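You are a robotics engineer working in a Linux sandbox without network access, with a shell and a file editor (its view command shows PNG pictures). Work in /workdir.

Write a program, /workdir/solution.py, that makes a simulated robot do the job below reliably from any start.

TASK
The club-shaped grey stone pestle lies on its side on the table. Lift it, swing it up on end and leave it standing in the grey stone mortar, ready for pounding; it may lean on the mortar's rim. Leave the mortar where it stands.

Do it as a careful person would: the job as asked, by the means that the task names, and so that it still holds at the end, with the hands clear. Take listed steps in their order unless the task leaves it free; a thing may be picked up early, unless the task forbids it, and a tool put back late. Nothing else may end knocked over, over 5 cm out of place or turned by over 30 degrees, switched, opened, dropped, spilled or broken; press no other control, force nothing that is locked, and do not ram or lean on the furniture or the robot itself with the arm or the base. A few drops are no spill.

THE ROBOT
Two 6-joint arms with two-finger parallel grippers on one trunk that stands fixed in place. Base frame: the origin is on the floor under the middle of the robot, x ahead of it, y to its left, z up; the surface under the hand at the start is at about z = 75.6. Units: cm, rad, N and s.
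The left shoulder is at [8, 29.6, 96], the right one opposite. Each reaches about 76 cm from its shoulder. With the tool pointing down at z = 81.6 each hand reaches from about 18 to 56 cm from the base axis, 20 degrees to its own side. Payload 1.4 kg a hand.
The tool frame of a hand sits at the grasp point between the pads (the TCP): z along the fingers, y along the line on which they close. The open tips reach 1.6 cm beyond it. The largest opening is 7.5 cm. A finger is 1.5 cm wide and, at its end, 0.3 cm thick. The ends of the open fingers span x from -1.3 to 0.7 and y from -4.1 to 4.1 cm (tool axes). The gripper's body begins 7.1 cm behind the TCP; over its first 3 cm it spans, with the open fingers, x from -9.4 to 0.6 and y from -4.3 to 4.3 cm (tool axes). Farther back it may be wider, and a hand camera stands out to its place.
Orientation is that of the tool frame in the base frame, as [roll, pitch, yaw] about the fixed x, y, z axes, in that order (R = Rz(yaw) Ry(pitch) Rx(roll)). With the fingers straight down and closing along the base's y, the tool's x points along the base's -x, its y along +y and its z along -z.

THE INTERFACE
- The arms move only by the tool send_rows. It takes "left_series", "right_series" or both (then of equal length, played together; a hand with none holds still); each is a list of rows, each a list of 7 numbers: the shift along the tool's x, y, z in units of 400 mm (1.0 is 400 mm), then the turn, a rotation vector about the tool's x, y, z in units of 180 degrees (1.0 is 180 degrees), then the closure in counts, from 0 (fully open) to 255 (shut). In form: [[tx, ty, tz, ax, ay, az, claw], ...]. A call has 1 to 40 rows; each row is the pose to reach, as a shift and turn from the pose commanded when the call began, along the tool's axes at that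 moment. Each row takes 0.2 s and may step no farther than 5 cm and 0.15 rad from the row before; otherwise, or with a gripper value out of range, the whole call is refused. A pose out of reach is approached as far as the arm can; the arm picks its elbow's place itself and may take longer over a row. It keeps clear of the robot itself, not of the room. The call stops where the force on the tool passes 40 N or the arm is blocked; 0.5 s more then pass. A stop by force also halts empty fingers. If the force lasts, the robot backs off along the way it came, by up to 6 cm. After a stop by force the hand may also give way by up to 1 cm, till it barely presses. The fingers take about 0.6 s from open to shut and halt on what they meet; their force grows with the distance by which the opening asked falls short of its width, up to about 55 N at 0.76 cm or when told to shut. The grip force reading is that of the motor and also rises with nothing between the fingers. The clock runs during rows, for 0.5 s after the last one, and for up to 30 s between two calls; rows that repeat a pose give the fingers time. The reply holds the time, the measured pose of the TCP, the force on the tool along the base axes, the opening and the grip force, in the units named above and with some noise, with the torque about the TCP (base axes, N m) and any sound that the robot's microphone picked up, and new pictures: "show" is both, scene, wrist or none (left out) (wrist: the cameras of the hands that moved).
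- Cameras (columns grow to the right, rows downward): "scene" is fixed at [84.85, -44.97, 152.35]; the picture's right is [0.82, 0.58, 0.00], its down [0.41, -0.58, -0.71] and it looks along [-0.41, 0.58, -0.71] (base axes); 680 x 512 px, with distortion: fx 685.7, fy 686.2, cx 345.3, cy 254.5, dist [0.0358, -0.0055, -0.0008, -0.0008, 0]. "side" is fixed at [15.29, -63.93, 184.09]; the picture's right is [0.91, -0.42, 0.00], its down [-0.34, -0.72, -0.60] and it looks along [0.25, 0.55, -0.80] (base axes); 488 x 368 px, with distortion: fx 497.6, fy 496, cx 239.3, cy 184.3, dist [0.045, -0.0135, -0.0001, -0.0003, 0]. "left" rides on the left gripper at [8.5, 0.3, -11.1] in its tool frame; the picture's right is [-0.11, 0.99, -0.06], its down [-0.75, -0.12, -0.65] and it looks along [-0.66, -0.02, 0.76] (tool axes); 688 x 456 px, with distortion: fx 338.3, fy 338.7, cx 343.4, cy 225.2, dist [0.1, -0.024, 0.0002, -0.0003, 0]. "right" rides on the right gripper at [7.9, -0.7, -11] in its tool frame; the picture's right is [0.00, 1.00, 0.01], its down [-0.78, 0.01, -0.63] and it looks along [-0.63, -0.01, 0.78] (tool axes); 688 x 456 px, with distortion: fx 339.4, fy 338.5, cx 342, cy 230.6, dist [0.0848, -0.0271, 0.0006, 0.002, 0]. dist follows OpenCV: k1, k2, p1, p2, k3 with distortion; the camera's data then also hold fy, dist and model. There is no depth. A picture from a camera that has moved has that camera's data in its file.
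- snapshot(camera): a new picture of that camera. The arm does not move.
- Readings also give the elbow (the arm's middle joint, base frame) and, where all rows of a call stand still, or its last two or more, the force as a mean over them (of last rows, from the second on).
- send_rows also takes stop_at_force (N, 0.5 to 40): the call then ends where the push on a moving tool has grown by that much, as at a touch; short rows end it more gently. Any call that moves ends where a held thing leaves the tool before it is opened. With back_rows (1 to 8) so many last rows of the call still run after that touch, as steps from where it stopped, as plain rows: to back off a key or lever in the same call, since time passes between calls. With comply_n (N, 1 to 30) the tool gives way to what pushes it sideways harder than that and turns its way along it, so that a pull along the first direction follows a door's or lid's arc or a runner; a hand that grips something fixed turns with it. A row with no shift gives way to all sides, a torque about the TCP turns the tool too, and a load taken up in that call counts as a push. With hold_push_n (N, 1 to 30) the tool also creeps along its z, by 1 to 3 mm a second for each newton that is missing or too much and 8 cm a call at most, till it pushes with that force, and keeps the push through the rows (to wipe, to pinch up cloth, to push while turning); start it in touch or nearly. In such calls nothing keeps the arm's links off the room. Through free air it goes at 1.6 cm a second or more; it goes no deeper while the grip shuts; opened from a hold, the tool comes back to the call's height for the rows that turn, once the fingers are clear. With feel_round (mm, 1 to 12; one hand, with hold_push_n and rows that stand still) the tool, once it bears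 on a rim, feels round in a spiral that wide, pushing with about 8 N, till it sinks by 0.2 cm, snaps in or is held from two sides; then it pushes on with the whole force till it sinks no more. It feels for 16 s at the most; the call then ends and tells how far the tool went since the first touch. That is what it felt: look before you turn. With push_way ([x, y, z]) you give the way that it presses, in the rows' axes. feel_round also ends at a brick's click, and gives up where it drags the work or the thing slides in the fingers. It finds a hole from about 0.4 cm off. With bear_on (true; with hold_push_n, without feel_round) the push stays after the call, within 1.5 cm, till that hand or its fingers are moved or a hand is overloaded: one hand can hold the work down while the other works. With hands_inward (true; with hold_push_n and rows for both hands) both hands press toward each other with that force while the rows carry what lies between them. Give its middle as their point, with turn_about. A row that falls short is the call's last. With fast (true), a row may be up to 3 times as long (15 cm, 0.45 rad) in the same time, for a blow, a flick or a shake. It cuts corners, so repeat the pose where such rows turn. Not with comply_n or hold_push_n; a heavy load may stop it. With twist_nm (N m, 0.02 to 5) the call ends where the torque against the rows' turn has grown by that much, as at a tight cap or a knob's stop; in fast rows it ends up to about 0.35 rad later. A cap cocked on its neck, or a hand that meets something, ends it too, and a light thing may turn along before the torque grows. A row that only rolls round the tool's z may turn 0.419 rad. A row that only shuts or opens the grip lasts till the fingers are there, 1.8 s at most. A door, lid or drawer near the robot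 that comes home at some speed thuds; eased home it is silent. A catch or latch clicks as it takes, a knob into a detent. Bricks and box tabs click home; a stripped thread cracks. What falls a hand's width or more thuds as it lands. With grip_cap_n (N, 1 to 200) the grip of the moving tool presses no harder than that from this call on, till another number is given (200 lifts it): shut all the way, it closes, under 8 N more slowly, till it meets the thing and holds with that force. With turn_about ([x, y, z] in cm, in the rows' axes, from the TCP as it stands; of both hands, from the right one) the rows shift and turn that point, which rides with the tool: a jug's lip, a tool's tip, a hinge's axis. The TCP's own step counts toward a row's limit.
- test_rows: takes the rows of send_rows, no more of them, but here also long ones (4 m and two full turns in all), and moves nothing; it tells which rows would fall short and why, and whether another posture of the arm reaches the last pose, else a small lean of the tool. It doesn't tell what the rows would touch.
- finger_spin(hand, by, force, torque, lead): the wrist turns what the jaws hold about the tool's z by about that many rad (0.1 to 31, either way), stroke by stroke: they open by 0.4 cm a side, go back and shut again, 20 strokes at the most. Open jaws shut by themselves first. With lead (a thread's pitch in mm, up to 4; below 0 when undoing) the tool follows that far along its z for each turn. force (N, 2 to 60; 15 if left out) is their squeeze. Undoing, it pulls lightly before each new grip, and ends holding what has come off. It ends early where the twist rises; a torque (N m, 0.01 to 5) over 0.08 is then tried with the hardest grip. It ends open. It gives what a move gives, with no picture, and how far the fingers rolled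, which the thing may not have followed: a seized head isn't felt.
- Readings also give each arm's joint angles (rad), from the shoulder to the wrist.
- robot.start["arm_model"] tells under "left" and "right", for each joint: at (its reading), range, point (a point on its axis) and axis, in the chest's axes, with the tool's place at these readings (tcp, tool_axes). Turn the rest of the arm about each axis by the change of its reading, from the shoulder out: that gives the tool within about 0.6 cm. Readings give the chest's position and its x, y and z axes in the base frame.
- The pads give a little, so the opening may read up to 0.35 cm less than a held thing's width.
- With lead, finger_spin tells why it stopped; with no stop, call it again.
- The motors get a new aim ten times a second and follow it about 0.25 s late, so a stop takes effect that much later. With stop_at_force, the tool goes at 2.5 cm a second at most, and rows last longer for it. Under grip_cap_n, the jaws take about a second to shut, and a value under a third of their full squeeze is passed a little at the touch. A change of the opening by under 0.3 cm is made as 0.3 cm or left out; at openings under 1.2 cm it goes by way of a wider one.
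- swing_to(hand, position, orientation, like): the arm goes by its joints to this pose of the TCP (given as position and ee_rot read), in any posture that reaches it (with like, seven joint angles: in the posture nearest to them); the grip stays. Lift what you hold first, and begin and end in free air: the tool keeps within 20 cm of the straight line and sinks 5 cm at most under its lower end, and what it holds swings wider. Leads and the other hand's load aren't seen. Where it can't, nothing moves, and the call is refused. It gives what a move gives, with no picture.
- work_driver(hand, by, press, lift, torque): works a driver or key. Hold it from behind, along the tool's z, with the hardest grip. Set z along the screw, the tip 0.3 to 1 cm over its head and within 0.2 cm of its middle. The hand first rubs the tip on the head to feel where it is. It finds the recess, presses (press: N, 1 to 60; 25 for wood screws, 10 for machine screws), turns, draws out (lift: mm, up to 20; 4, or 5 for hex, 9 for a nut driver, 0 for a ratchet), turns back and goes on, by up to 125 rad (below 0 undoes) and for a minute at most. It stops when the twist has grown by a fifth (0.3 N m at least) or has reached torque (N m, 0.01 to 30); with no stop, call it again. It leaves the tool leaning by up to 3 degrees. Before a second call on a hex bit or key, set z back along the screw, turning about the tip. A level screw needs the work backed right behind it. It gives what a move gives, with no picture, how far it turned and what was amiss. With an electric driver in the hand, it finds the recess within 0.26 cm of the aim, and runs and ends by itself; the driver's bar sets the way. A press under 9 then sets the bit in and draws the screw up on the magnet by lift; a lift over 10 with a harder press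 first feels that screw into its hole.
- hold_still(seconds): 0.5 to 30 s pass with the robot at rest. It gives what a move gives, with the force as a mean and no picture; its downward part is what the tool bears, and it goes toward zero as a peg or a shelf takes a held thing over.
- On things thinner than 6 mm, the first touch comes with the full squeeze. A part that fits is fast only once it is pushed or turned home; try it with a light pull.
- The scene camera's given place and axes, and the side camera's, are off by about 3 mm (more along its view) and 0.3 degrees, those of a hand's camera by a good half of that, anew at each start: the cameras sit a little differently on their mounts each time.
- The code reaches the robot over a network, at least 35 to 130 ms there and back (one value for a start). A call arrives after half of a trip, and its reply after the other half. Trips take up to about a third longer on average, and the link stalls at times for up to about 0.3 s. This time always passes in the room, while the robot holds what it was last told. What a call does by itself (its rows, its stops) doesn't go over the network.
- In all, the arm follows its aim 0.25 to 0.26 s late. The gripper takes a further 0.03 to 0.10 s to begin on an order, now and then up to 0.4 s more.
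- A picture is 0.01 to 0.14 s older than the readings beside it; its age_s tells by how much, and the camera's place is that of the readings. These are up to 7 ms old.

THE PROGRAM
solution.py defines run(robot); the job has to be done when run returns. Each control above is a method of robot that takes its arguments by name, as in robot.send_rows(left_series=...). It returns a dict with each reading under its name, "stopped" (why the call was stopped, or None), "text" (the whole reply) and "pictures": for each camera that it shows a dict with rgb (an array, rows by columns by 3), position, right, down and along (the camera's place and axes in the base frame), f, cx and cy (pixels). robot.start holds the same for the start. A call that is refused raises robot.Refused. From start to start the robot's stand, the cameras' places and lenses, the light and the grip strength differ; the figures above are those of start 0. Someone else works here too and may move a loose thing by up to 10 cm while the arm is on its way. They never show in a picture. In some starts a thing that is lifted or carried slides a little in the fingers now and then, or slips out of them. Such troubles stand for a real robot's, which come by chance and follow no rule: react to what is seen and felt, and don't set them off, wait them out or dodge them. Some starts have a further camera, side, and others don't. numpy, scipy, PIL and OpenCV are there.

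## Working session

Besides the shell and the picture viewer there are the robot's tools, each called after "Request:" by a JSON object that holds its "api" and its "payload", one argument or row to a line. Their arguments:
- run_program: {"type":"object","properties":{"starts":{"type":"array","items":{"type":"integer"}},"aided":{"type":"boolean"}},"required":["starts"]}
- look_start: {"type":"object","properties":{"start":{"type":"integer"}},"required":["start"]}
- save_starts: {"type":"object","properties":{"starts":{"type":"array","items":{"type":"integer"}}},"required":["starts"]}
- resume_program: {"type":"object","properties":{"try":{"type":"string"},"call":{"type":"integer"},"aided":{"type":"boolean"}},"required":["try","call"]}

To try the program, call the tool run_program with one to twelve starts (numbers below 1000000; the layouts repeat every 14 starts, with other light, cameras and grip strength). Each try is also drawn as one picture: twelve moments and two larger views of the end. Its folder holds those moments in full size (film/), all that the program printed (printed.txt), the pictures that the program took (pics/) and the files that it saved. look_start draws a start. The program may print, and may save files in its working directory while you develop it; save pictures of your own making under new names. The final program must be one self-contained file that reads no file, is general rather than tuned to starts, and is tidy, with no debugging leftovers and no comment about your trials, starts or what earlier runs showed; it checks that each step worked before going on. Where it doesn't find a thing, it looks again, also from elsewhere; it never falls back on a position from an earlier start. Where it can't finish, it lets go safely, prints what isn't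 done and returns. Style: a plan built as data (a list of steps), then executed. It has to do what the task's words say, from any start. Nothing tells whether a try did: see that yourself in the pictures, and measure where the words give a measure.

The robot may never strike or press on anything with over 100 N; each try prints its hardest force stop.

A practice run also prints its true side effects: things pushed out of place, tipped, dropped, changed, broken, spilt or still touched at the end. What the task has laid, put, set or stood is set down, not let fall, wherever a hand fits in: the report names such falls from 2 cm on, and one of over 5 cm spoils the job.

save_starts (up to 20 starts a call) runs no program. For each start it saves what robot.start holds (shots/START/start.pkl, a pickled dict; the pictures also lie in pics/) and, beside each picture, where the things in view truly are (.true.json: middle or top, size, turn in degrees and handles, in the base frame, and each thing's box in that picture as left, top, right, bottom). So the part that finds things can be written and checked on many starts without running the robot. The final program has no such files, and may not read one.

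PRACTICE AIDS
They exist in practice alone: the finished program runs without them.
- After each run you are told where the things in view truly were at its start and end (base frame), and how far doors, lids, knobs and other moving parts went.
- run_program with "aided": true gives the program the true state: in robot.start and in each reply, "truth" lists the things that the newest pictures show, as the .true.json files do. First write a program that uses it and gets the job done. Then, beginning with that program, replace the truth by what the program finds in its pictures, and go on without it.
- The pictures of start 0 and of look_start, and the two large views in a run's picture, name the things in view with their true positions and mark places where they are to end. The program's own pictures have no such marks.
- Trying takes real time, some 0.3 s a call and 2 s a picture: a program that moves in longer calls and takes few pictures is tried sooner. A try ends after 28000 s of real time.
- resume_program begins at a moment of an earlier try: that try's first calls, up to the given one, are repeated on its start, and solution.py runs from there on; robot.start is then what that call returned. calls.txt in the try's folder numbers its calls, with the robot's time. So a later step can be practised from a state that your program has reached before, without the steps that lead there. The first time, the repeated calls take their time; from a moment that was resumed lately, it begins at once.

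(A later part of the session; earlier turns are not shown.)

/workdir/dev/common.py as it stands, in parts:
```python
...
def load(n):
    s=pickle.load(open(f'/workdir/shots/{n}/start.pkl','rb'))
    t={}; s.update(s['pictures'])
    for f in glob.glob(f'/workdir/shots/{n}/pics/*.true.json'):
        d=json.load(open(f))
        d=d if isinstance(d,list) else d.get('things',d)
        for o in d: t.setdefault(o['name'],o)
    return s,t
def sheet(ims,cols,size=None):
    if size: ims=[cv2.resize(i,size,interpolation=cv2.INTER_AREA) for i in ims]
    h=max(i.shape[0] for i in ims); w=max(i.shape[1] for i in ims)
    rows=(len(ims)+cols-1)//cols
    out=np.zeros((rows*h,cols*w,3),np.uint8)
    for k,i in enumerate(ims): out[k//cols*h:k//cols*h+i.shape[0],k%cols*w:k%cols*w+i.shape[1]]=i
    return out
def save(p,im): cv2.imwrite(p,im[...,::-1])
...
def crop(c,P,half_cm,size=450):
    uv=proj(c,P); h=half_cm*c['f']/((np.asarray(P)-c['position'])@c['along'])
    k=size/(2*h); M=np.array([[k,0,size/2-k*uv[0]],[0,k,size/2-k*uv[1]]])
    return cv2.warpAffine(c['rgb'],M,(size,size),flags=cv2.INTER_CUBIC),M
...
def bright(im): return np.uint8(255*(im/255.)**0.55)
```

View /workdir/dev/a.png

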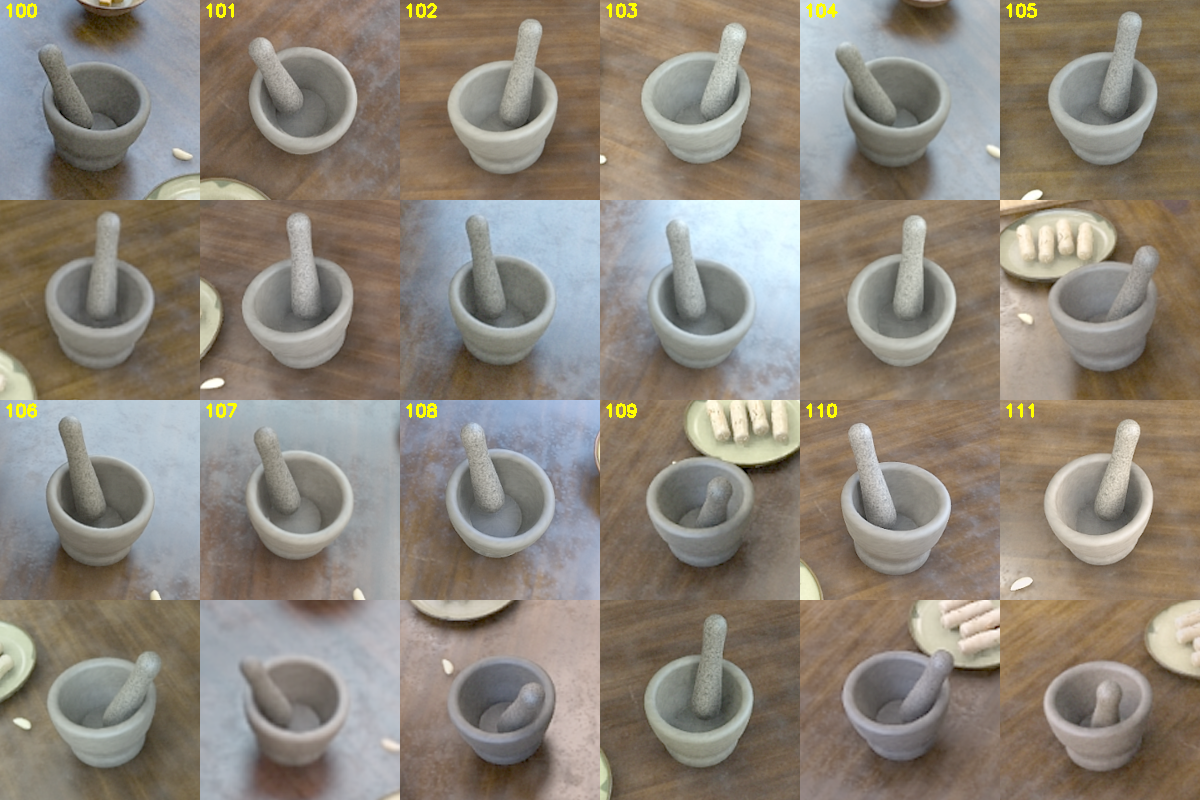

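View /workdir/runs/021_start100/film.png

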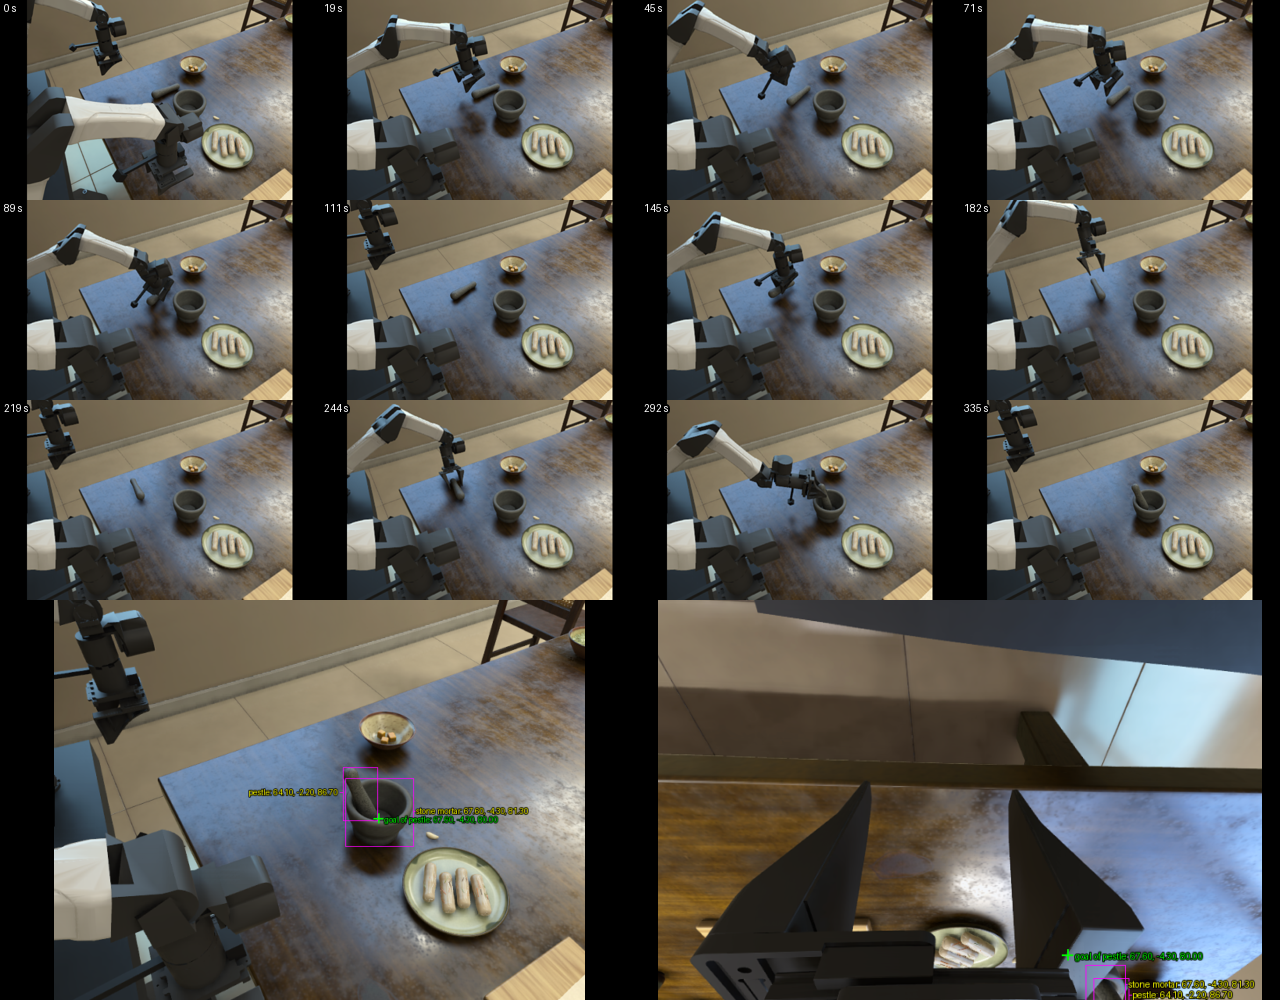

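Request:
{"api": "run_program", "payload": {
  "starts": [112,113,7351,18422,29963,41108,152877,263541,374119,585230,696804,907715],
  "aided": false
}}

```text
start 112: the program ran to its end; ended at 192 s after 119 calls; force stops 0; side effects: none; picture: runs/022_start112/film.png
truly, at the start (base frame, cm): pestle middle [57.8, 18.0, 77.3], turned -84.0 degrees; stone mortar middle [60.8, 1.6, 80.0], turned -76.0 degrees; spring roll middle [60.4, -21.4, 77.3], turned -123.0 degrees; spring roll middle [58.9, -18.0, 77.3], turned -130.0 degrees; dinner plate middle [62.3, -21.3, 76.6], turned -125.0 degrees; spring roll middle [63.7, -21.9, 77.3], turned -126.0 degrees; spring roll middle [65.7, -24.6, 77.3], turned -119.0 degrees; spring roll wrapper middle [69.6, -51.1, 77.3], its own corners [[59.8, -44.2, 77.3], [62.7, -60.9, 77.3], [79.4, -58.1, 77.3], [76.5, -41.3, 77.3]], 100% lying open; rolling board middle [69.6, -51.1, 76.5], turned -84.0 degrees; garlic clove middle [70.4, -5.9, 76.0], turned -53.0 degrees
truly, at the end (base frame, cm): pestle middle [57.4, 3.8, 85.3], turned -119.0 degrees; stone mortar middle [60.8, 1.6, 80.0], turned -76.0 degrees; spring roll middle [58.9, -18.0, 77.3], turned -130.0 degrees; spring roll middle [60.4, -21.4, 77.3], turned -123.0 degrees
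draw the left hand back
draw the right hand back
find the mortar and the pestle
draw the right hand back
reach over the pestle
straddle the pestle
grip the pestle
lift the pestle
carry the pestle nearer
lay the pestle down
let go
draw the right hand back
reach over the pestle
straddle the pestle
grip the pestle
lift the pestle
swing the pestle up on end
raise it above the rim
bring it over the mortar
lower it to the mortar's floor
seat it near the rim
lean it on the rim
let go
back off
draw the left hand back
see that the pestle stands
Done: the pestle stands in the mortar, leaning 21 degrees.

start 113: the program ran to its end; ended at 194 s after 123 calls; force stops 0; side effects: none; picture: runs/022_start113/film.png
truly, at the start (base frame, cm): pestle middle [59.4, 4.9, 77.9], turned -89.0 degrees; stone mortar middle [58.9, -10.2, 80.7], turned -100.0 degrees; spring roll middle [65.3, -40.2, 78.0], turned -49.0 degrees; spring roll middle [68.8, -39.3, 78.0], turned -42.0 degrees; spring roll middle [69.8, -36.0, 78.0], turned -45.0 degrees; dinner plate middle [69.1, -37.4, 77.3], turned -44.0 degrees; garlic clove middle [69.9, -20.1, 76.7], turned -58.0 degrees; spring roll middle [72.8, -34.5, 78.0], turned -38.0 degrees; spring roll wrapper middle [65.1, -65.1, 77.9], its own corners [[55.9, -57.3, 77.9], [57.3, -74.2, 77.9], [74.3, -72.8, 77.9], [72.9, -55.9, 77.9]], 100% lying open; rolling board middle [65.1, -65.1, 77.1], turned -89.0 degrees
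truly, at the end (base frame, cm): pestle middle [55.6, -7.7, 86.1], turned -128.0 degrees; stone mortar middle [58.9, -10.2, 80.7], turned -100.0 degrees
draw the left hand back
draw the right hand back
find the mortar and the pestle
draw the right hand back
reach over the pestle
straddle the pestle
grip the pestle
lift the pestle
carry the pestle nearer
lay the pestle down
let go
draw the right hand back
reach over the pestle
straddle the pestle
grip the pestle
lift the pestle
swing the pestle up on end
raise it above the rim
bring it over the mortar
lower it to the mortar's floor
seat it near the rim
lean it on the rim
let go
back off
draw the left hand back
see that the pestle stands
Done: the pestle stands in the mortar, leaning 19 degrees.

start 7351: the program ran to its end; ended at 197 s after 127 calls; force stops 0; side effects: none; picture: runs/022_start7351/film.png
truly, at the start (base frame, cm): pestle middle [59.4, 4.9, 77.9], turned -89.0 degrees; stone mortar middle [58.9, -10.2, 80.7], turned -100.0 degrees; spring roll middle [65.3, -40.2, 78.0], turned -49.0 degrees; spring roll middle [68.8, -39.3, 78.0], turned -42.0 degrees; dinner plate middle [69.1, -37.4, 77.3], turned -44.0 degrees; spring roll middle [69.8, -36.0, 78.0], turned -45.0 degrees; garlic clove middle [69.9, -20.1, 76.7], turned -58.0 degrees; spring roll middle [72.8, -34.5, 78.0], turned -38.0 degrees; spring roll wrapper middle [65.1, -65.1, 77.9], its own corners [[55.9, -57.3, 77.9], [57.3, -74.2, 77.9], [74.3, -72.8, 77.9], [72.9, -55.9, 77.9]], 100% lying open; rolling board middle [65.1, -65.1, 77.1], turned -89.0 degrees
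truly, at the end (base frame, cm): pestle middle [55.6, -7.6, 86.0], turned -126.0 degrees; stone mortar middle [58.9, -10.2, 80.7], turned -100.0 degrees
draw the left hand back
draw the right hand back
find the mortar and the pestle
draw the right hand back
reach over the pestle
straddle the pestle
grip the pestle
lift the pestle
carry the pestle nearer
lay the pestle down
let go
draw the right hand back
reach over the pestle
straddle the pestle
grip the pestle
lift the pestle
swing the pestle up on end
raise it above the rim
bring it over the mortar
lower it to the mortar's floor
seat it near the rim
lean it on the rim
let go
back off
draw the left hand back
see that the pestle stands
Done: the pestle stands in the mortar, leaning 22 degrees.

start 18422: the program ran to its end; ended at 203 s after 131 calls; force stops 0; side effects: none; picture: runs/022_start18422/film.png
truly, at the start (base frame, cm): pestle middle [64.0, 13.9, 77.8], turned -88.0 degrees; stone mortar middle [66.0, -2.4, 80.6], turned -90.0 degrees; spring roll middle [65.2, -21.5, 77.9], turned -121.0 degrees; spring roll middle [67.3, -24.6, 77.9], turned -114.0 degrees; dinner plate middle [69.1, -24.3, 77.2], turned -116.0 degrees; spring roll middle [70.7, -24.6, 77.9], turned -117.0 degrees; spring roll middle [73.1, -27.0, 77.9], turned -110.0 degrees; spring roll wrapper middle [71.3, -55.9, 77.8], its own corners [[62.0, -48.3, 77.8], [63.7, -65.2, 77.8], [80.7, -63.4, 77.8], [78.9, -46.5, 77.8]], 100% lying open; garlic clove middle [75.0, -10.8, 76.6], turned -57.0 degrees; rolling board middle [71.3, -55.9, 77.0], turned -88.0 degrees
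truly, at the end (base frame, cm): pestle middle [62.5, -0.3, 85.9], turned -108.0 degrees; stone mortar middle [66.0, -2.4, 80.6], turned -89.0 degrees
draw the left hand back
draw the right hand back
find the mortar and the pestle
draw the right hand back
reach over the pestle
straddle the pestle
grip the pestle
lift the pestle
carry the pestle nearer
lay the pestle down
let go
draw the right hand back
reach over the pestle
straddle the pestle
grip the pestle
lift the pestle
swing the pestle up on end
raise it above the rim
bring it over the mortar
lower it to the mortar's floor
seat it near the rim
lean it on the rim
let go
back off
draw the left hand back
see that the pestle stands
Done: the pestle stands in the mortar, leaning 20 degrees.

start 29963: the program ran to its end; ended at 190 s after 117 calls; force stops 0; side effects: none; picture: runs/022_start29963/film.png
truly, at the start (base frame, cm): pestle middle [61.2, -0.5, 77.3], turned -94.0 degrees; stone mortar middle [60.3, -17.2, 80.0], turned -76.0 degrees
truly, at the end (base frame, cm): pestle middle [56.2, -18.3, 85.3], turned -76.0 degrees; stone mortar middle [60.2, -17.2, 80.0], turned -76.0 degrees; spring roll middle [60.2, -36.5, 77.3], turned -108.0 degrees
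draw the left hand back
draw the right hand back
find the mortar and the pestle
draw the left hand back
reach over the pestle
straddle the pestle
grip the pestle
lift the pestle
carry the pestle nearer
lay the pestle down
let go
draw the left hand back
reach over the pestle
straddle the pestle
grip the pestle
lift the pestle
swing the pestle up on end
raise it above the rim
bring it over the mortar
lower it to the mortar's floor
seat it near the rim
lean it on the rim
let go
back off
draw the right hand back
see that the pestle stands
Done: the pestle stands in the mortar, leaning 20 degrees.

start 41108: the program ran to its end; ended at 199 s after 129 calls; force stops 0; side effects: none; picture: runs/022_start41108/film.png
truly, at the start (base frame, cm): pestle middle [60.3, 6.7, 78.0], turned -87.0 degrees; stone mortar middle [60.7, -8.7, 80.7], turned -90.0 degrees; spring roll middle [68.3, -35.4, 78.0], turned -51.0 degrees; spring roll middle [71.9, -34.5, 78.0], turned -44.0 degrees; dinner plate middle [72.2, -32.7, 77.3], turned -46.0 degrees; spring roll middle [73.0, -31.3, 78.0], turned -47.0 degrees; garlic clove middle [71.9, -17.8, 76.7], turned -56.0 degrees; spring roll middle [76.1, -29.9, 78.0], turned -40.0 degrees; mango chunk middle [78.6, 15.3, 78.2], turned 161.0 degrees; small speckled bowl middle [80.1, 14.8, 78.9], turned -79.0 degrees
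truly, at the end (base frame, cm): pestle middle [57.0, -7.0, 86.0], turned -124.0 degrees; stone mortar middle [60.6, -8.7, 80.7], turned -90.0 degrees
draw the left hand back
draw the right hand back
find the mortar and the pestle
draw the right hand back
reach over the pestle
straddle the pestle
grip the pestle
lift the pestle
carry the pestle nearer
lay the pestle down
let go
draw the right hand back
reach over the pestle
straddle the pestle
grip the pestle
lift the pestle
swing the pestle up on end
raise it above the rim
bring it over the mortar
lower it to the mortar's floor
seat it near the rim
lean it on the rim
let go
back off
draw the left hand back
see that the pestle stands
Done: the pestle stands in the mortar, leaning 20 degrees.

start 152877: the program ran to its end; ended at 190 s after 120 calls; force stops 0; side effects: none; picture: runs/022_start152877/film.png
truly, at the start (base frame, cm): pestle middle [64.3, 6.9, 78.0], turned -88.0 degrees; stone mortar middle [65.8, -8.0, 80.7], turned -75.0 degrees; spring roll middle [65.2, -32.3, 78.0], turned -63.0 degrees; spring roll middle [68.9, -32.2, 78.0], turned -56.0 degrees; dinner plate middle [69.6, -30.5, 77.3], turned -58.0 degrees; spring roll middle [70.7, -29.4, 78.0], turned -59.0 degrees; spring roll middle [74.0, -28.6, 78.0], turned -52.0 degrees; garlic clove middle [75.5, -17.7, 76.7], turned -57.0 degrees; mango chunk middle [81.1, 18.4, 78.2], turned 127.0 degrees
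truly, at the end (base frame, cm): pestle middle [62.3, -5.7, 85.9], turned -124.0 degrees; stone mortar middle [65.8, -8.0, 80.7], turned -75.0 degrees
draw the left hand back
draw the right hand back
find the mortar and the pestle
draw the right hand back
reach over the pestle
straddle the pestle
grip the pestle
lift the pestle
carry the pestle nearer
lay the pestle down
let go
draw the right hand back
reach over the pestle
straddle the pestle
grip the pestle
lift the pestle
swing the pestle up on end
raise it above the rim
bring it over the mortar
lower it to the mortar's floor
seat it near the rim
lean it on the rim
let go
back off
draw the left hand back
see that the pestle stands
Done: the pestle stands in the mortar, leaning 23 degrees.

start 263541: the program ran to its end; ended at 198 s after 119 calls; force stops 0; side effects: none; picture: runs/022_start263541/film.png
truly, at the start (base frame, cm): pestle middle [63.0, 1.7, 77.3], turned -96.0 degrees; stone mortar middle [61.6, -12.8, 80.0], turned -94.0 degrees
truly, at the end (base frame, cm): pestle middle [58.6, -10.0, 85.3], turned -88.0 degrees; stone mortar middle [61.6, -12.8, 80.0], turned -94.0 degrees; spring roll middle [58.2, -36.7, 77.3], turned -155.0 degrees; spring roll middle [58.2, -40.4, 77.3], turned -148.0 degrees; dinner plate middle [59.9, -41.2, 76.6], turned -150.0 degrees; spring roll middle [61.0, -42.3, 77.3], turned -151.0 degrees
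draw the left hand back
draw the right hand back
find the mortar and the pestle
draw the right hand back
reach over the pestle
straddle the pestle
grip the pestle
lift the pestle
carry the pestle nearer
lay the pestle down
let go
draw the right hand back
reach over the pestle
straddle the pestle
grip the pestle
lift the pestle
swing the pestle up on end
raise it above the rim
bring it over the mortar
lower it to the mortar's floor
seat it near the rim
lean it on the rim
let go
back off
draw the left hand back
see that the pestle stands
Done: the pestle stands in the mortar, leaning 21 degrees.

start 374119: the program ran to its end; ended at 184 s after 116 calls; force stops 0; side effects: none; picture: runs/022_start374119/film.png
truly, at the start (base frame, cm): pestle middle [64.3, 6.9, 78.0], turned -88.0 degrees; stone mortar middle [65.8, -8.0, 80.7], turned -75.0 degrees; spring roll middle [65.2, -32.3, 78.0], turned -63.0 degrees; spring roll middle [68.9, -32.2, 78.0], turned -56.0 degrees; dinner plate middle [69.6, -30.5, 77.3], turned -58.0 degrees; spring roll middle [70.7, -29.4, 78.0], turned -59.0 degrees; spring roll middle [74.0, -28.6, 78.0], turned -52.0 degrees; garlic clove middle [75.5, -17.7, 76.7], turned -57.0 degrees; mango chunk middle [81.1, 18.4, 78.2], turned 127.0 degrees
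truly, at the end (base frame, cm): pestle middle [62.6, -5.4, 86.0], turned -121.0 degrees; stone mortar middle [65.8, -8.0, 80.7], turned -75.0 degrees
draw the left hand back
draw the right hand back
find the mortar and the pestle
draw the right hand back
reach over the pestle
straddle the pestle
grip the pestle
lift the pestle
carry the pestle nearer
lay the pestle down
let go
draw the right hand back
reach over the pestle
straddle the pestle
grip the pestle
lift the pestle
swing the pestle up on end
raise it above the rim
bring it over the mortar
lower it to the mortar's floor
seat it near the rim
lean it on the rim
let go
back off
draw the left hand back
see that the pestle stands
Done: the pestle stands in the mortar, leaning 24 degrees.

start 585230: the program ran to its end; ended at 334 s after 148 calls; force stops 0; side effects: none; picture: runs/022_start585230/film.png
truly, at the start (base frame, cm): pestle middle [65.1, 12.3, 78.6], turned -85.0 degrees; stone mortar middle [67.6, -4.3, 81.3], turned -67.0 degrees; spring roll middle [69.1, -21.9, 78.7], turned -129.0 degrees; spring roll middle [70.7, -25.3, 78.7], turned -122.0 degrees; dinner plate middle [72.6, -25.2, 78.0], turned -124.0 degrees; spring roll middle [74.1, -25.7, 78.7], turned -125.0 degrees; spring roll middle [76.1, -28.4, 78.7], turned -118.0 degrees; garlic clove middle [77.2, -11.9, 77.4], turned -54.0 degrees
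truly, at the end (base frame, cm): pestle middle [69.6, -5.5, 85.0], turned -122.0 degrees; stone mortar middle [67.6, -4.3, 81.3], turned -67.0 degrees
draw the left hand back
draw the right hand back
find the mortar and the pestle
draw the right hand back
reach over the pestle
straddle the pestle
grip the pestle
lift the pestle
carry the pestle nearer
lay the pestle down
let go
draw the right hand back
reach over the pestle
straddle the pestle
grip the pestle
lift the pestle
swing the pestle up on end
raise it above the rim
bring it over the mortar
lower it to the mortar's floor
That didn't work: stopped in row 10 (left hand): the held thing left the tool; the commanded pose is now the measured one
open the fingers
draw the left hand back
draw the right hand back
find the mortar and the pestle
That didn't work: the pestle or the mortar is out of reach
draw the left hand back
draw the right hand back
find the mortar and the pestle
That didn't work: the pestle or the mortar is out of reach
draw the left hand back
draw the right hand back
find the mortar and the pestle
That didn't work: the pestle or the mortar is out of reach
draw the left hand back
draw the right hand back
find the mortar and the pestle
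That didn't work: the pestle or the mortar is out of reach
draw the left hand back
draw the right hand back
find the mortar and the pestle
That didn't work: the pestle or the mortar is out of reach
draw the left hand back
draw the right hand back
find the mortar and the pestle
That didn't work: the pestle or the mortar is out of reach
draw the left hand back
draw the right hand back
find the mortar and the pestle
That didn't work: the pestle or the mortar is out of reach
draw the left hand back
draw the right hand back
find the mortar and the pestle
That didn't work: the pestle or the mortar is out of reach
draw the left hand back
draw the right hand back
find the mortar and the pestle
That didn't work: the pestle or the mortar is out of reach
draw the left hand back
draw the right hand back
find the mortar and the pestle
That didn't work: the pestle or the mortar is out of reach
draw the left hand back
draw the right hand back
find the mortar and the pestle
That didn't work: the pestle or the mortar is out of reach
Not done: the pestle isn't seen standing in the mortar (the pestle or the mortar is out of reach).
draw the left hand back
draw the right hand back

start 696804: the program ran to its end; ended at 192 s after 121 calls; force stops 0; side effects: none; picture: runs/022_start696804/film.png
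truly, at the start (base frame, cm): pestle middle [58.4, 5.7, 78.5], turned -94.0 degrees; stone mortar middle [56.8, -9.4, 81.2], turned -95.0 degrees; spring roll middle [62.5, -39.5, 78.5], turned -66.0 degrees; spring roll middle [66.2, -39.6, 78.5], turned -59.0 degrees; dinner plate middle [67.0, -37.9, 77.8], turned -61.0 degrees; spring roll middle [68.1, -36.8, 78.5], turned -62.0 degrees; garlic clove middle [66.7, -20.0, 77.2], turned -63.0 degrees; spring roll middle [71.4, -36.2, 78.5], turned -55.0 degrees; spring roll wrapper middle [58.1, -64.4, 78.3], its own corners [[49.6, -55.9, 78.3], [49.5, -72.9, 78.3], [66.5, -72.9, 78.3], [66.6, -55.9, 78.3]], 100% lying open; rolling board middle [58.1, -64.4, 77.6], turned -94.0 degrees
truly, at the end (base frame, cm): pestle middle [53.9, -6.5, 86.5], turned -131.0 degrees; stone mortar middle [56.8, -9.4, 81.2], turned -95.0 degrees; spring roll middle [62.5, -39.5, 78.5], turned -66.0 degrees
draw the left hand back
draw the right hand back
find the mortar and the pestle
draw the right hand back
reach over the pestle
straddle the pestle
grip the pestle
lift the pestle
carry the pestle nearer
lay the pestle down
let go
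draw the right hand back
reach over the pestle
straddle the pestle
grip the pestle
lift the pestle
swing the pestle up on end
raise it above the rim
bring it over the mortar
lower it to the mortar's floor
seat it near the rim
lean it on the rim
let go
back off
draw the left hand back
see that the pestle stands
Done: the pestle stands in the mortar, leaning 22 degrees.

start 907715: the program ran to its end; ended at 197 s after 120 calls; force stops 0; side effects: none; picture: runs/022_start907715/film.png
truly, at the start (base frame, cm): pestle middle [64.3, 6.9, 78.0], turned -88.0 degrees; stone mortar middle [65.8, -8.0, 80.7], turned -75.0 degrees; spring roll middle [65.2, -32.3, 78.0], turned -63.0 degrees; spring roll middle [68.9, -32.2, 78.0], turned -56.0 degrees; dinner plate middle [69.6, -30.5, 77.3], turned -58.0 degrees; spring roll middle [70.7, -29.4, 78.0], turned -59.0 degrees; spring roll middle [74.0, -28.6, 78.0], turned -52.0 degrees; garlic clove middle [75.5, -17.7, 76.7], turned -57.0 degrees; mango chunk middle [81.1, 18.4, 78.2], turned 127.0 degrees
truly, at the end (base frame, cm): pestle middle [62.2, -6.0, 86.0], turned -121.0 degrees; stone mortar middle [65.8, -8.0, 80.7], turned -75.0 degrees
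draw the left hand back
draw the right hand back
find the mortar and the pestle
draw the right hand back
reach over the pestle
straddle the pestle
grip the pestle
lift the pestle
carry the pestle nearer
lay the pestle down
let go
draw the right hand back
reach over the pestle
straddle the pestle
grip the pestle
lift the pestle
swing the pestle up on end
raise it above the rim
bring it over the mortar
lower it to the mortar's floor
seat it near the rim
lean it on the rim
let go
back off
draw the left hand back
see that the pestle stands
Done: the pestle stands in the mortar, leaning 23 degrees.
```

View /workdir/runs/022_start585230/film.png

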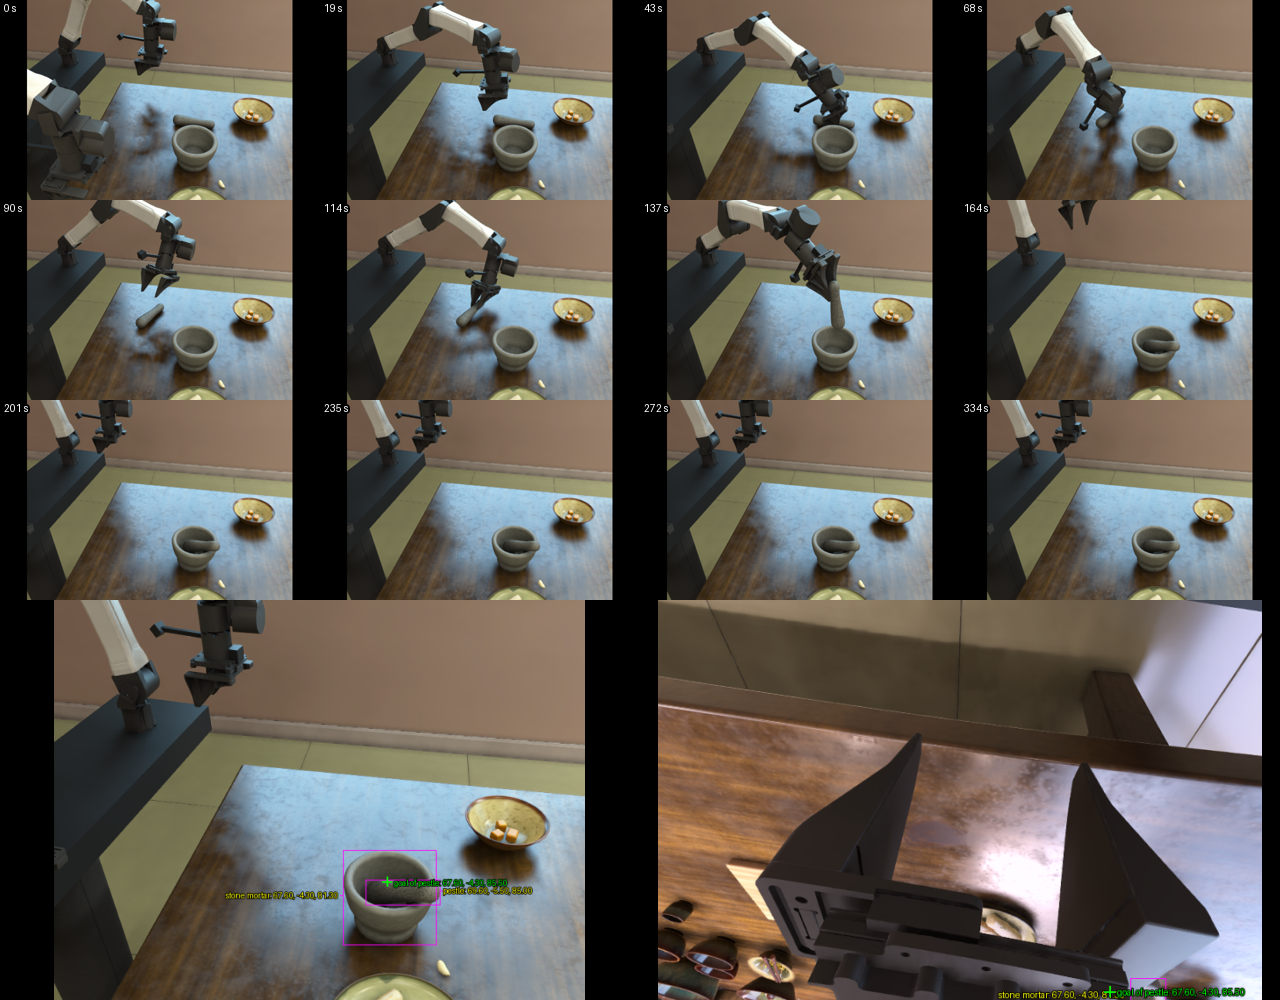

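```bash
cd /workdir/runs/022_start585230; cut -c1-200 calls.txt | sed -n 70,125p; ls pics | tail -40
```

```text
70 112.3 s send_rows
71 113.8 s send_rows
72 113.9 s snapshot
73 116.9 s send_rows
74 119.8 s send_rows
75 122.6 s send_rows
76 125.4 s send_rows
77 125.4 s snapshot
78 128.0 s send_rows
79 128.1 s snapshot
80 128.3 s snapshot
81 128.4 s snapshot
82 134.1 s send_rows
83 135.3 s send_rows
84 136.4 s send_rows
85 136.5 s snapshot
86 136.7 s snapshot
87 136.8 s snapshot
88 139.1 s send_rows
89 142.0 s send_rows
90 143.5 s send_rows
91 145.3 s send_rows
92 148.0 s send_rows
93 154.6 s send_rows
94 154.7 s snapshot
95 154.8 s snapshot
96 164.5 s send_rows
97 164.5 s snapshot
98 167.5 s send_rows
99 171.4 s snapshot
100 171.5 s snapshot
101 181.4 s send_rows
102 181.4 s snapshot
103 184.5 s send_rows
104 188.3 s snapshot
105 188.4 s snapshot
106 198.1 s send_rows
107 198.1 s snapshot
108 201.1 s send_rows
109 205.1 s snapshot
110 205.2 s snapshot
111 215.2 s send_rows
112 215.2 s snapshot
113 218.2 s send_rows
114 222.2 s snapshot
115 222.3 s snapshot
116 232.1 s send_rows
117 232.1 s snapshot
118 235.1 s send_rows
119 238.9 s snapshot
120 239.0 s snapshot
121 248.8 s send_rows
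122 248.8 s snapshot
123 251.8 s send_rows
124 255.3 s snapshot
125 255.5 s snapshot
141_side.json
141_side.png
143_left.json
143_left.png
146_scene.json
146_scene.png
147_side.json
147_side.png
149_left.json
149_left.png
152_scene.json
152_scene.png
153_side.json
153_side.png
155_left.json
155_left.png
157_scene.json
157_scene.png
158_side.json
158_side.png
160_left.json
160_left.png
162_scene.json
162_scene.png
163_side.json
163_side.png
165_left.json
165_left.png
167_scene.json
167_scene.png
168_side.json
168_side.png
170_left.json
170_left.png
172_scene.json
172_scene.png
173_side.json
173_side.png
175_left.json
175_left.png
```

```bash
cd /workdir/dev; export OMP_NUM_THREADS=1 OPENBLAS_NUM_THREADS=1; cat common.py; ls ../runs/022_start585230/pics | grep png | head -40 | tr '\n' ' '; cat wrap.py; cat mk.sh final.sh
```

```text
import pickle, json, glob, numpy as np, cv2, os
def load(n):
    s=pickle.load(open(f'/workdir/shots/{n}/start.pkl','rb'))
    t={}; s.update(s['pictures'])
    for f in glob.glob(f'/workdir/shots/{n}/pics/*.true.json'):
        d=json.load(open(f))
        d=d if isinstance(d,list) else d.get('things',d)
        for o in d: t.setdefault(o['name'],o)
    return s,t
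def sheet(ims,cols,size=None):
    if size: ims=[cv2.resize(i,size,interpolation=cv2.INTER_AREA) for i in ims]
    h=max(i.shape[0] for i in ims); w=max(i.shape[1] for i in ims)
    rows=(len(ims)+cols-1)//cols
    out=np.zeros((rows*h,cols*w,3),np.uint8)
    for k,i in enumerate(ims): out[k//cols*h:k//cols*h+i.shape[0],k%cols*w:k%cols*w+i.shape[1]]=i
    return out
def save(p,im): cv2.imwrite(p,im[...,::-1])
def proj(c,P):
    P=np.asarray(P,float); d=P-c['position']
    z=d@c['along']; x=d@c['right']/z; y=d@c['down']/z
    k1,k2,p1,p2,k3=c.get('dist',np.zeros(5)); r=x*x+y*y; g=1+k1*r+k2*r*r+k3*r**3
    return np.stack([c['f']*(x*g+2*p1*x*y+p2*(r+2*x*x))+c['cx'],c.get('fy',c['f'])*(y*g+p1*(r+2*y*y)+2*p2*x*y)+c['cy']],-1)
def crop(c,P,half_cm,size=450):
    uv=proj(c,P); h=half_cm*c['f']/((np.asarray(P)-c['position'])@c['along'])
    k=size/(2*h); M=np.array([[k,0,size/2-k*uv[0]],[0,k,size/2-k*uv[1]]])
    return cv2.warpAffine(c['rgb'],M,(size,size),flags=cv2.INTER_CUBIC),M
NS=sorted(int(x) for x in os.listdir('/workdir/shots'))
def draw(im,M,uv,col=(255,0,0),r=1):
    for p in uv@M[:,:2].T+M[:,2]: cv2.circle(im,(int(round(p[0])),int(round(p[1]))),r,col,-1)
def truth_poses(t):
    import sol
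    T=t['stone mortar']['foot_top_z'][0]; o=t['pestle']; a=np.radians(o['yaw']+90); b=np.radians(o['tilt'])
    return np.r_[t['stone mortar']['centre'][:2],T,0,0,1,1.],np.r_[o['centre'],np.cos(a)*np.sin(b),np.sin(a)*np.sin(b),np.cos(b),1.]
def hulls(s,start=None,skip=None):
    import sol; from scipy.spatial.transform import Rotation
    start=start or s; out=[]
    ball=sol.unit(sol.box(*[[-1,0,1]]*3))
    for h in ('left','right'):
        K=sol.Kinematics(start['arm_model'][h],np.array(start['chest position']))
        P=sol.tool_pose(np.array(s[h+'_position']),Rotation.from_euler('xyz',s[h+'_ee_rot']).as_matrix())
        out+=[sol.transformed(P,x) for x in sol.hand_hulls(s[h+'_gripper_width'])]
        if h==skip: continue
        J=np.r_[K.solve(P)[2],sol.transformed(P,np.array([[-4.4,0,-10.]]))]
        out+=[np.r_[a+4.5*ball,b+4.5*ball] for a,b in zip(J,J[1:])]
        hg=np.cross([0,0,1],sol.unit(J[0]-K.base)); out.append(np.r_[J[3]+4*ball,J[3]+7*np.cross(sol.unit(J[3]-J[2]),hg)+4.5*ball])
        a,b=sol.transformed(P,np.array([[-4.4,0,-12.],[9,0,-12]])); out.append(np.r_[a+1.5*ball,b+2*ball])
    return out
def wrist_shots(d,want):
    """yield (index, tag, picture, tool pose, opening, state before, state after, truth)"""
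    import sol; from scipy.spatial.transform import Rotation
    L=pickle.load(open(f'/workdir/runs/{d}/log.pkl','rb')); r=L[0][1]; T={}
    for i,(tag,rep,st) in enumerate(L):
        if 'left_position' in rep: r=rep
        tr=rep.get('truth') or []
        for o in (tr.get('things', []) if isinstance(tr, dict) else tr): T[o['name']]=o
        for h in ('left','right'):
            if i and want in tag and h in rep.get('pictures',{}):
                P=sol.tool_pose(np.array(r[h+'_position']),Rotation.from_euler('xyz',r[h+'_ee_rot']).as_matrix())
                yield i,tag,rep['pictures'][h],P,r[h+'_gripper_width'],st,L[min(i+1,len(L)-1)][2],dict(T)
def wview(p,P,w,g=1.6):
    import sol
    return sol.View(p,[sol.transformed(P,x) for x in sol.hand_hulls(w)],g)
def bright(im): return np.uint8(255*(im/255.)**0.55)
000_left.png 000_right.png 000_scene.png 000_side.png 004_scene.png 005_side.png 008_scene.png 009_side.png 010_left.png 014_left.png 016_left.png 021_left.png 037_left.png 042_left.png 067_scene.png 068_side.png 069_left.png 073_left.png 089_left.png 095_left.png 098_left.png 099_scene.png 100_side.png 105_left.png 106_scene.png 107_side.png 116_scene.png 117_side.png 120_left.png 122_scene.png 123_side.png 126_left.png 128_scene.png 129_side.png 131_left.png 134_scene.png 135_side.png 137_left.png 140_scene.png 141_side.png 
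# ---- development wrapper
import pickle as _pk, sys as _sys, contextlib as _cl, traceback as _tb
np.set_printoptions(precision=2, suppress=True, linewidth=200)
_run = run
class _Rec:
    def __init__(s, r):
        s.r = r; s.start = dict(r.start); s.Refused = r.Refused; s.log = [('start', r.start, {})]; s.truth = {}
        if _NOSIDE: s.start['pictures'] = {k: v for k, v in r.start['pictures'].items() if k != 'side'}
    def __getattr__(s, name):
        f = getattr(s.r, name)
        def call(**kw):
            rep = f(**kw); fr = _sys._getframe(1); names = []; w = arm = None
            while fr:
                names.append(fr.f_code.co_name); w = w or fr.f_locals.get('world')
                if arm is None and isinstance(fr.f_locals.get('self'), Arm): arm = fr.f_locals['self']; aims = fr.f_locals.get('aims')
                if fr.f_code.co_name in ('execute', 'run'): break
                fr = fr.f_back
            tag = '/'.join(n for n in names[-2::-1] if n not in ('send', '<listcomp>', 'view'))
            st = {k: None if getattr(w, k, None) is None else np.copy(getattr(w, k)) for k in ('mortar', 'pestle', 'grip', 'table')}
            s.log.append((tag, rep, st))
            tr = rep.get('truth') or []
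            for o in (tr.get('things', []) if isinstance(tr, dict) else tr): s.truth[o['name']] = o
            if name == 'send_rows' and arm:
                h = arm.name
                print('      .', len(s.log) - 1, tag, rep['time'], h[0], rep[h + '_position'], 'lead', aims[-1][:3, 3] - rep[h + '_position'], 'F', rep[h + '_force'], rep[h + '_gripper_width'], rep['stopped'] or '', rep.get('sound', '') or rep.get('heard', ''))
            elif name == 'snapshot' and 'pestle' in s.truth:
                print('      T', len(s.log) - 1, kw['camera'], [s.truth['pestle'][k] for k in ('centre', 'yaw', 'tilt')], s.truth['stone mortar']['centre'])
            return rep
        return call
def run(robot):
    r = _Rec(robot)
    with open('out.txt', 'w') as f, _cl.redirect_stdout(f):
        try: _run(r)
        except Exception: _tb.print_exc(file=f); print('CRASH', file=_sys.stderr)
    _pk.dump(r.log, open('log.pkl', 'wb'))
cd /workdir/dev; cat p[0-9]_*.py > sol.py; cat sol.py wrap.py > ../solution.py; echo "_NOSIDE = ${1:-False}" >> ../solution.py
cd /workdir/dev; cat p[0-9]_*.py | grep -v '#D$' > ../solution.py
```

```bash
cd /workdir/dev; export OMP_NUM_THREADS=1 OPENBLAS_NUM_THREADS=1; cp ../solution.py v1_solution.py
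python - <<'EOF'
from common import *
d='/workdir/runs/022_start585230/pics/'
ims=[]
for f in ['089_left','095_left','098_left','105_left']:
    ims.append(cv2.resize(bright(cv2.imread(d+f+'.png')[...,::-1]),(453,300)))
for f in ['106_scene','107_side','116_scene','117_side']:
    j=json.load(open(d+f+'.json')); cam={k:np.array(v) if isinstance(v,list) else v for k,v in j.items()}; cam['rgb']=cv2.imread(d+f+'.png')[...,::-1].copy()
    ims.append(bright(crop(cam,np.array([67,-4,95. if f[1]=='0' else 84]),20 if f[1]=='0' else 11,300)[0]))
save('a.png',sheet(ims,4))
EOF
```

```text
(no output)
```

View /workdir/dev/a.png

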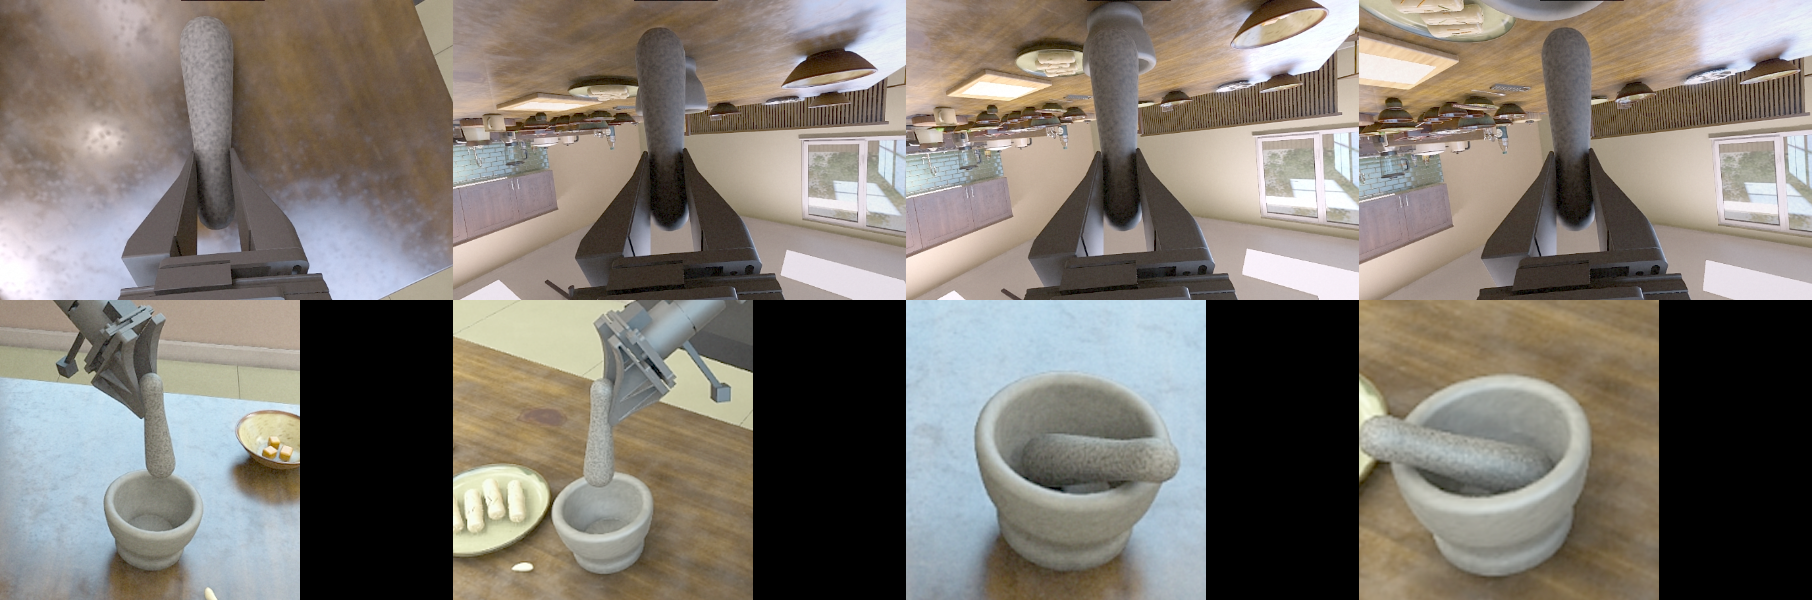

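```bash
cd /workdir/dev; export OMP_NUM_THREADS=1 OPENBLAS_NUM_THREADS=1; cat t_cov.py; cat harness2.py; cat sum.sh; grep -n '#D' p*.py | cut -c1-220; nproc
```

```text
from common import *; from sol import *; import time,sys
np.set_printoptions(precision=1,suppress=True,linewidth=200)
class Fake:
    def __init__(s,st): s.start=st
    def snapshot(s,camera): return s.start
rng=np.random.default_rng(int(sys.argv[1])); N=int(sys.argv[2]); bad=tot=0
for n in range(int(sys.argv[1])%2,14,2):
    s,t=load(n); w=World(Fake(s)); w.mortar,p0=truth_poses(t); w.table=w.mortar[2]; V=w.fixed_views()
    w.bare_table=BareTable(V,w.mortar,p0)
    for k in range(N+1):
        while True:
            if k==0: p=p0;kind='orig'
            elif k%2: p=lying_pestle(*(p0[:2]+heading(rng.uniform(0,7))[:2]*rng.uniform(5,10)),np.arctan2(p0[4],p0[3])+rng.normal(0,.3),w.table,1.);kind='moved'
            else: p=lying_pestle(rng.uniform(38,64),p0[1]+rng.uniform(-14,16),rng.uniform(0,7),w.table,1.);kind='slip'
            if (length(pestle_points(p)[:,:2]-w.mortar[:2])-PESTLE_RADIUS).min()>5.3: break
        w.pestle=p; t0=time.time(); tot+=1
        try:
            st=min(handle_strain(w,a,p) for a in w.arms)
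            if st>0.6:
                arm,grip,place,second=choose_fetch(w); g,st=choose_grasp(w,arm,grip,p); a,sl,_=grip_measures(grip)
                if k==0: print(n,kind,arm.name,np.array([a,np.degrees(sl),np.degrees(np.arcsin(g[2,1]))]),'%.2f'%st,place[:2],'%.1fs'%(time.time()-t0))
        except StepFailed as e:
            bad+=1; print(n,kind,'FAIL',p[:2],round(np.degrees(np.arctan2(p[4],p[3]))),'mortar',w.mortar[:2],'room %.1f'%pestle_room(w.mortar,p),'dist %.1f'%length(p[:2]-w.arms[0].kinematics.base[:2]))
print(bad,tot)

# ---- provoke a slump once
_seat, _lean, _n = seat, lean_on_rim, [0]
def seat(world, arm):
    if _n[0]: _seat(world, arm)
def lean_on_rim(world, arm):
    if _n[0]: _lean(world, arm)
    _n[0] += 1
for d in /workdir/runs/$1_*; do echo "== $(basename $d)"; awk '/^[a-z]+ (the|it|go|off|that|over)/{step=$0} /^That/{print "   [" step "] " substr($0,18); next} /^(Done|Not done|Traceback|.*Error)/{print} /^rim/{sub(/^rim \[[^\]]*\]/,"rim"); if(R)print}' R=$2 $d/out.txt | uniq | cut -c1-150; grep -E "^      T" $d/out.txt | tail -1; done
p2_vision.py:231:    print("   ", np.array(grip_measures(carried(np.linalg.inv(tool), slid))), np.array(grip_measures(carried(np.linalg.inv(tool), turned))), np.array([match.quality(slid), match.quality(turned), match.qu
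p4_job.py:236:        print("survey", arm and arm.name, mortar, quality, pestle)  #D
p4_job.py:250:    print("mortar", mortar, match.share_seen(world.mortar), match.quality(match.refine(world.mortar, freedom(0.3))), mortar is not None and match.quality(mortar))  #D
p4_job.py:262:    print("sight", pestle, quality)  #D
p4_job.py:280:    print("hold", grip, np.array(grip_measures(grip)), quality)  #D
p4_job.py:289:    print("standing", world.pestle, quality)  #D
p4_job.py:322:    print("felt", felt)  #D
p4_job.py:332:    print("grip", np.array([along, slant, depth, thickness]), arm.opening)  #D
p4_job.py:415:    print("rim", mortar - world.mortar, np.array([quality, rim_gap(mortar, pestle), np.degrees(angle_between(pestle[3:6], mortar[3:6])), dot(head_of(pestle) - mortar[:3], mortar[3:6]) - 4.2]))  #D
p4_job.py:435:        print("push %.2f %.2f %.1f" % (past_gap, dot(arm.aim[:3, 3] - arm.pose[:3, 3], way), push))  #D
p4_job.py:503:        print("end grip", arm.name, np.array(grip_measures(grip)))  #D
p4_job.py:509:        print("fetch", fetcher.name, np.array(grip_measures(grip)), place, arm.name)  #D
1
```

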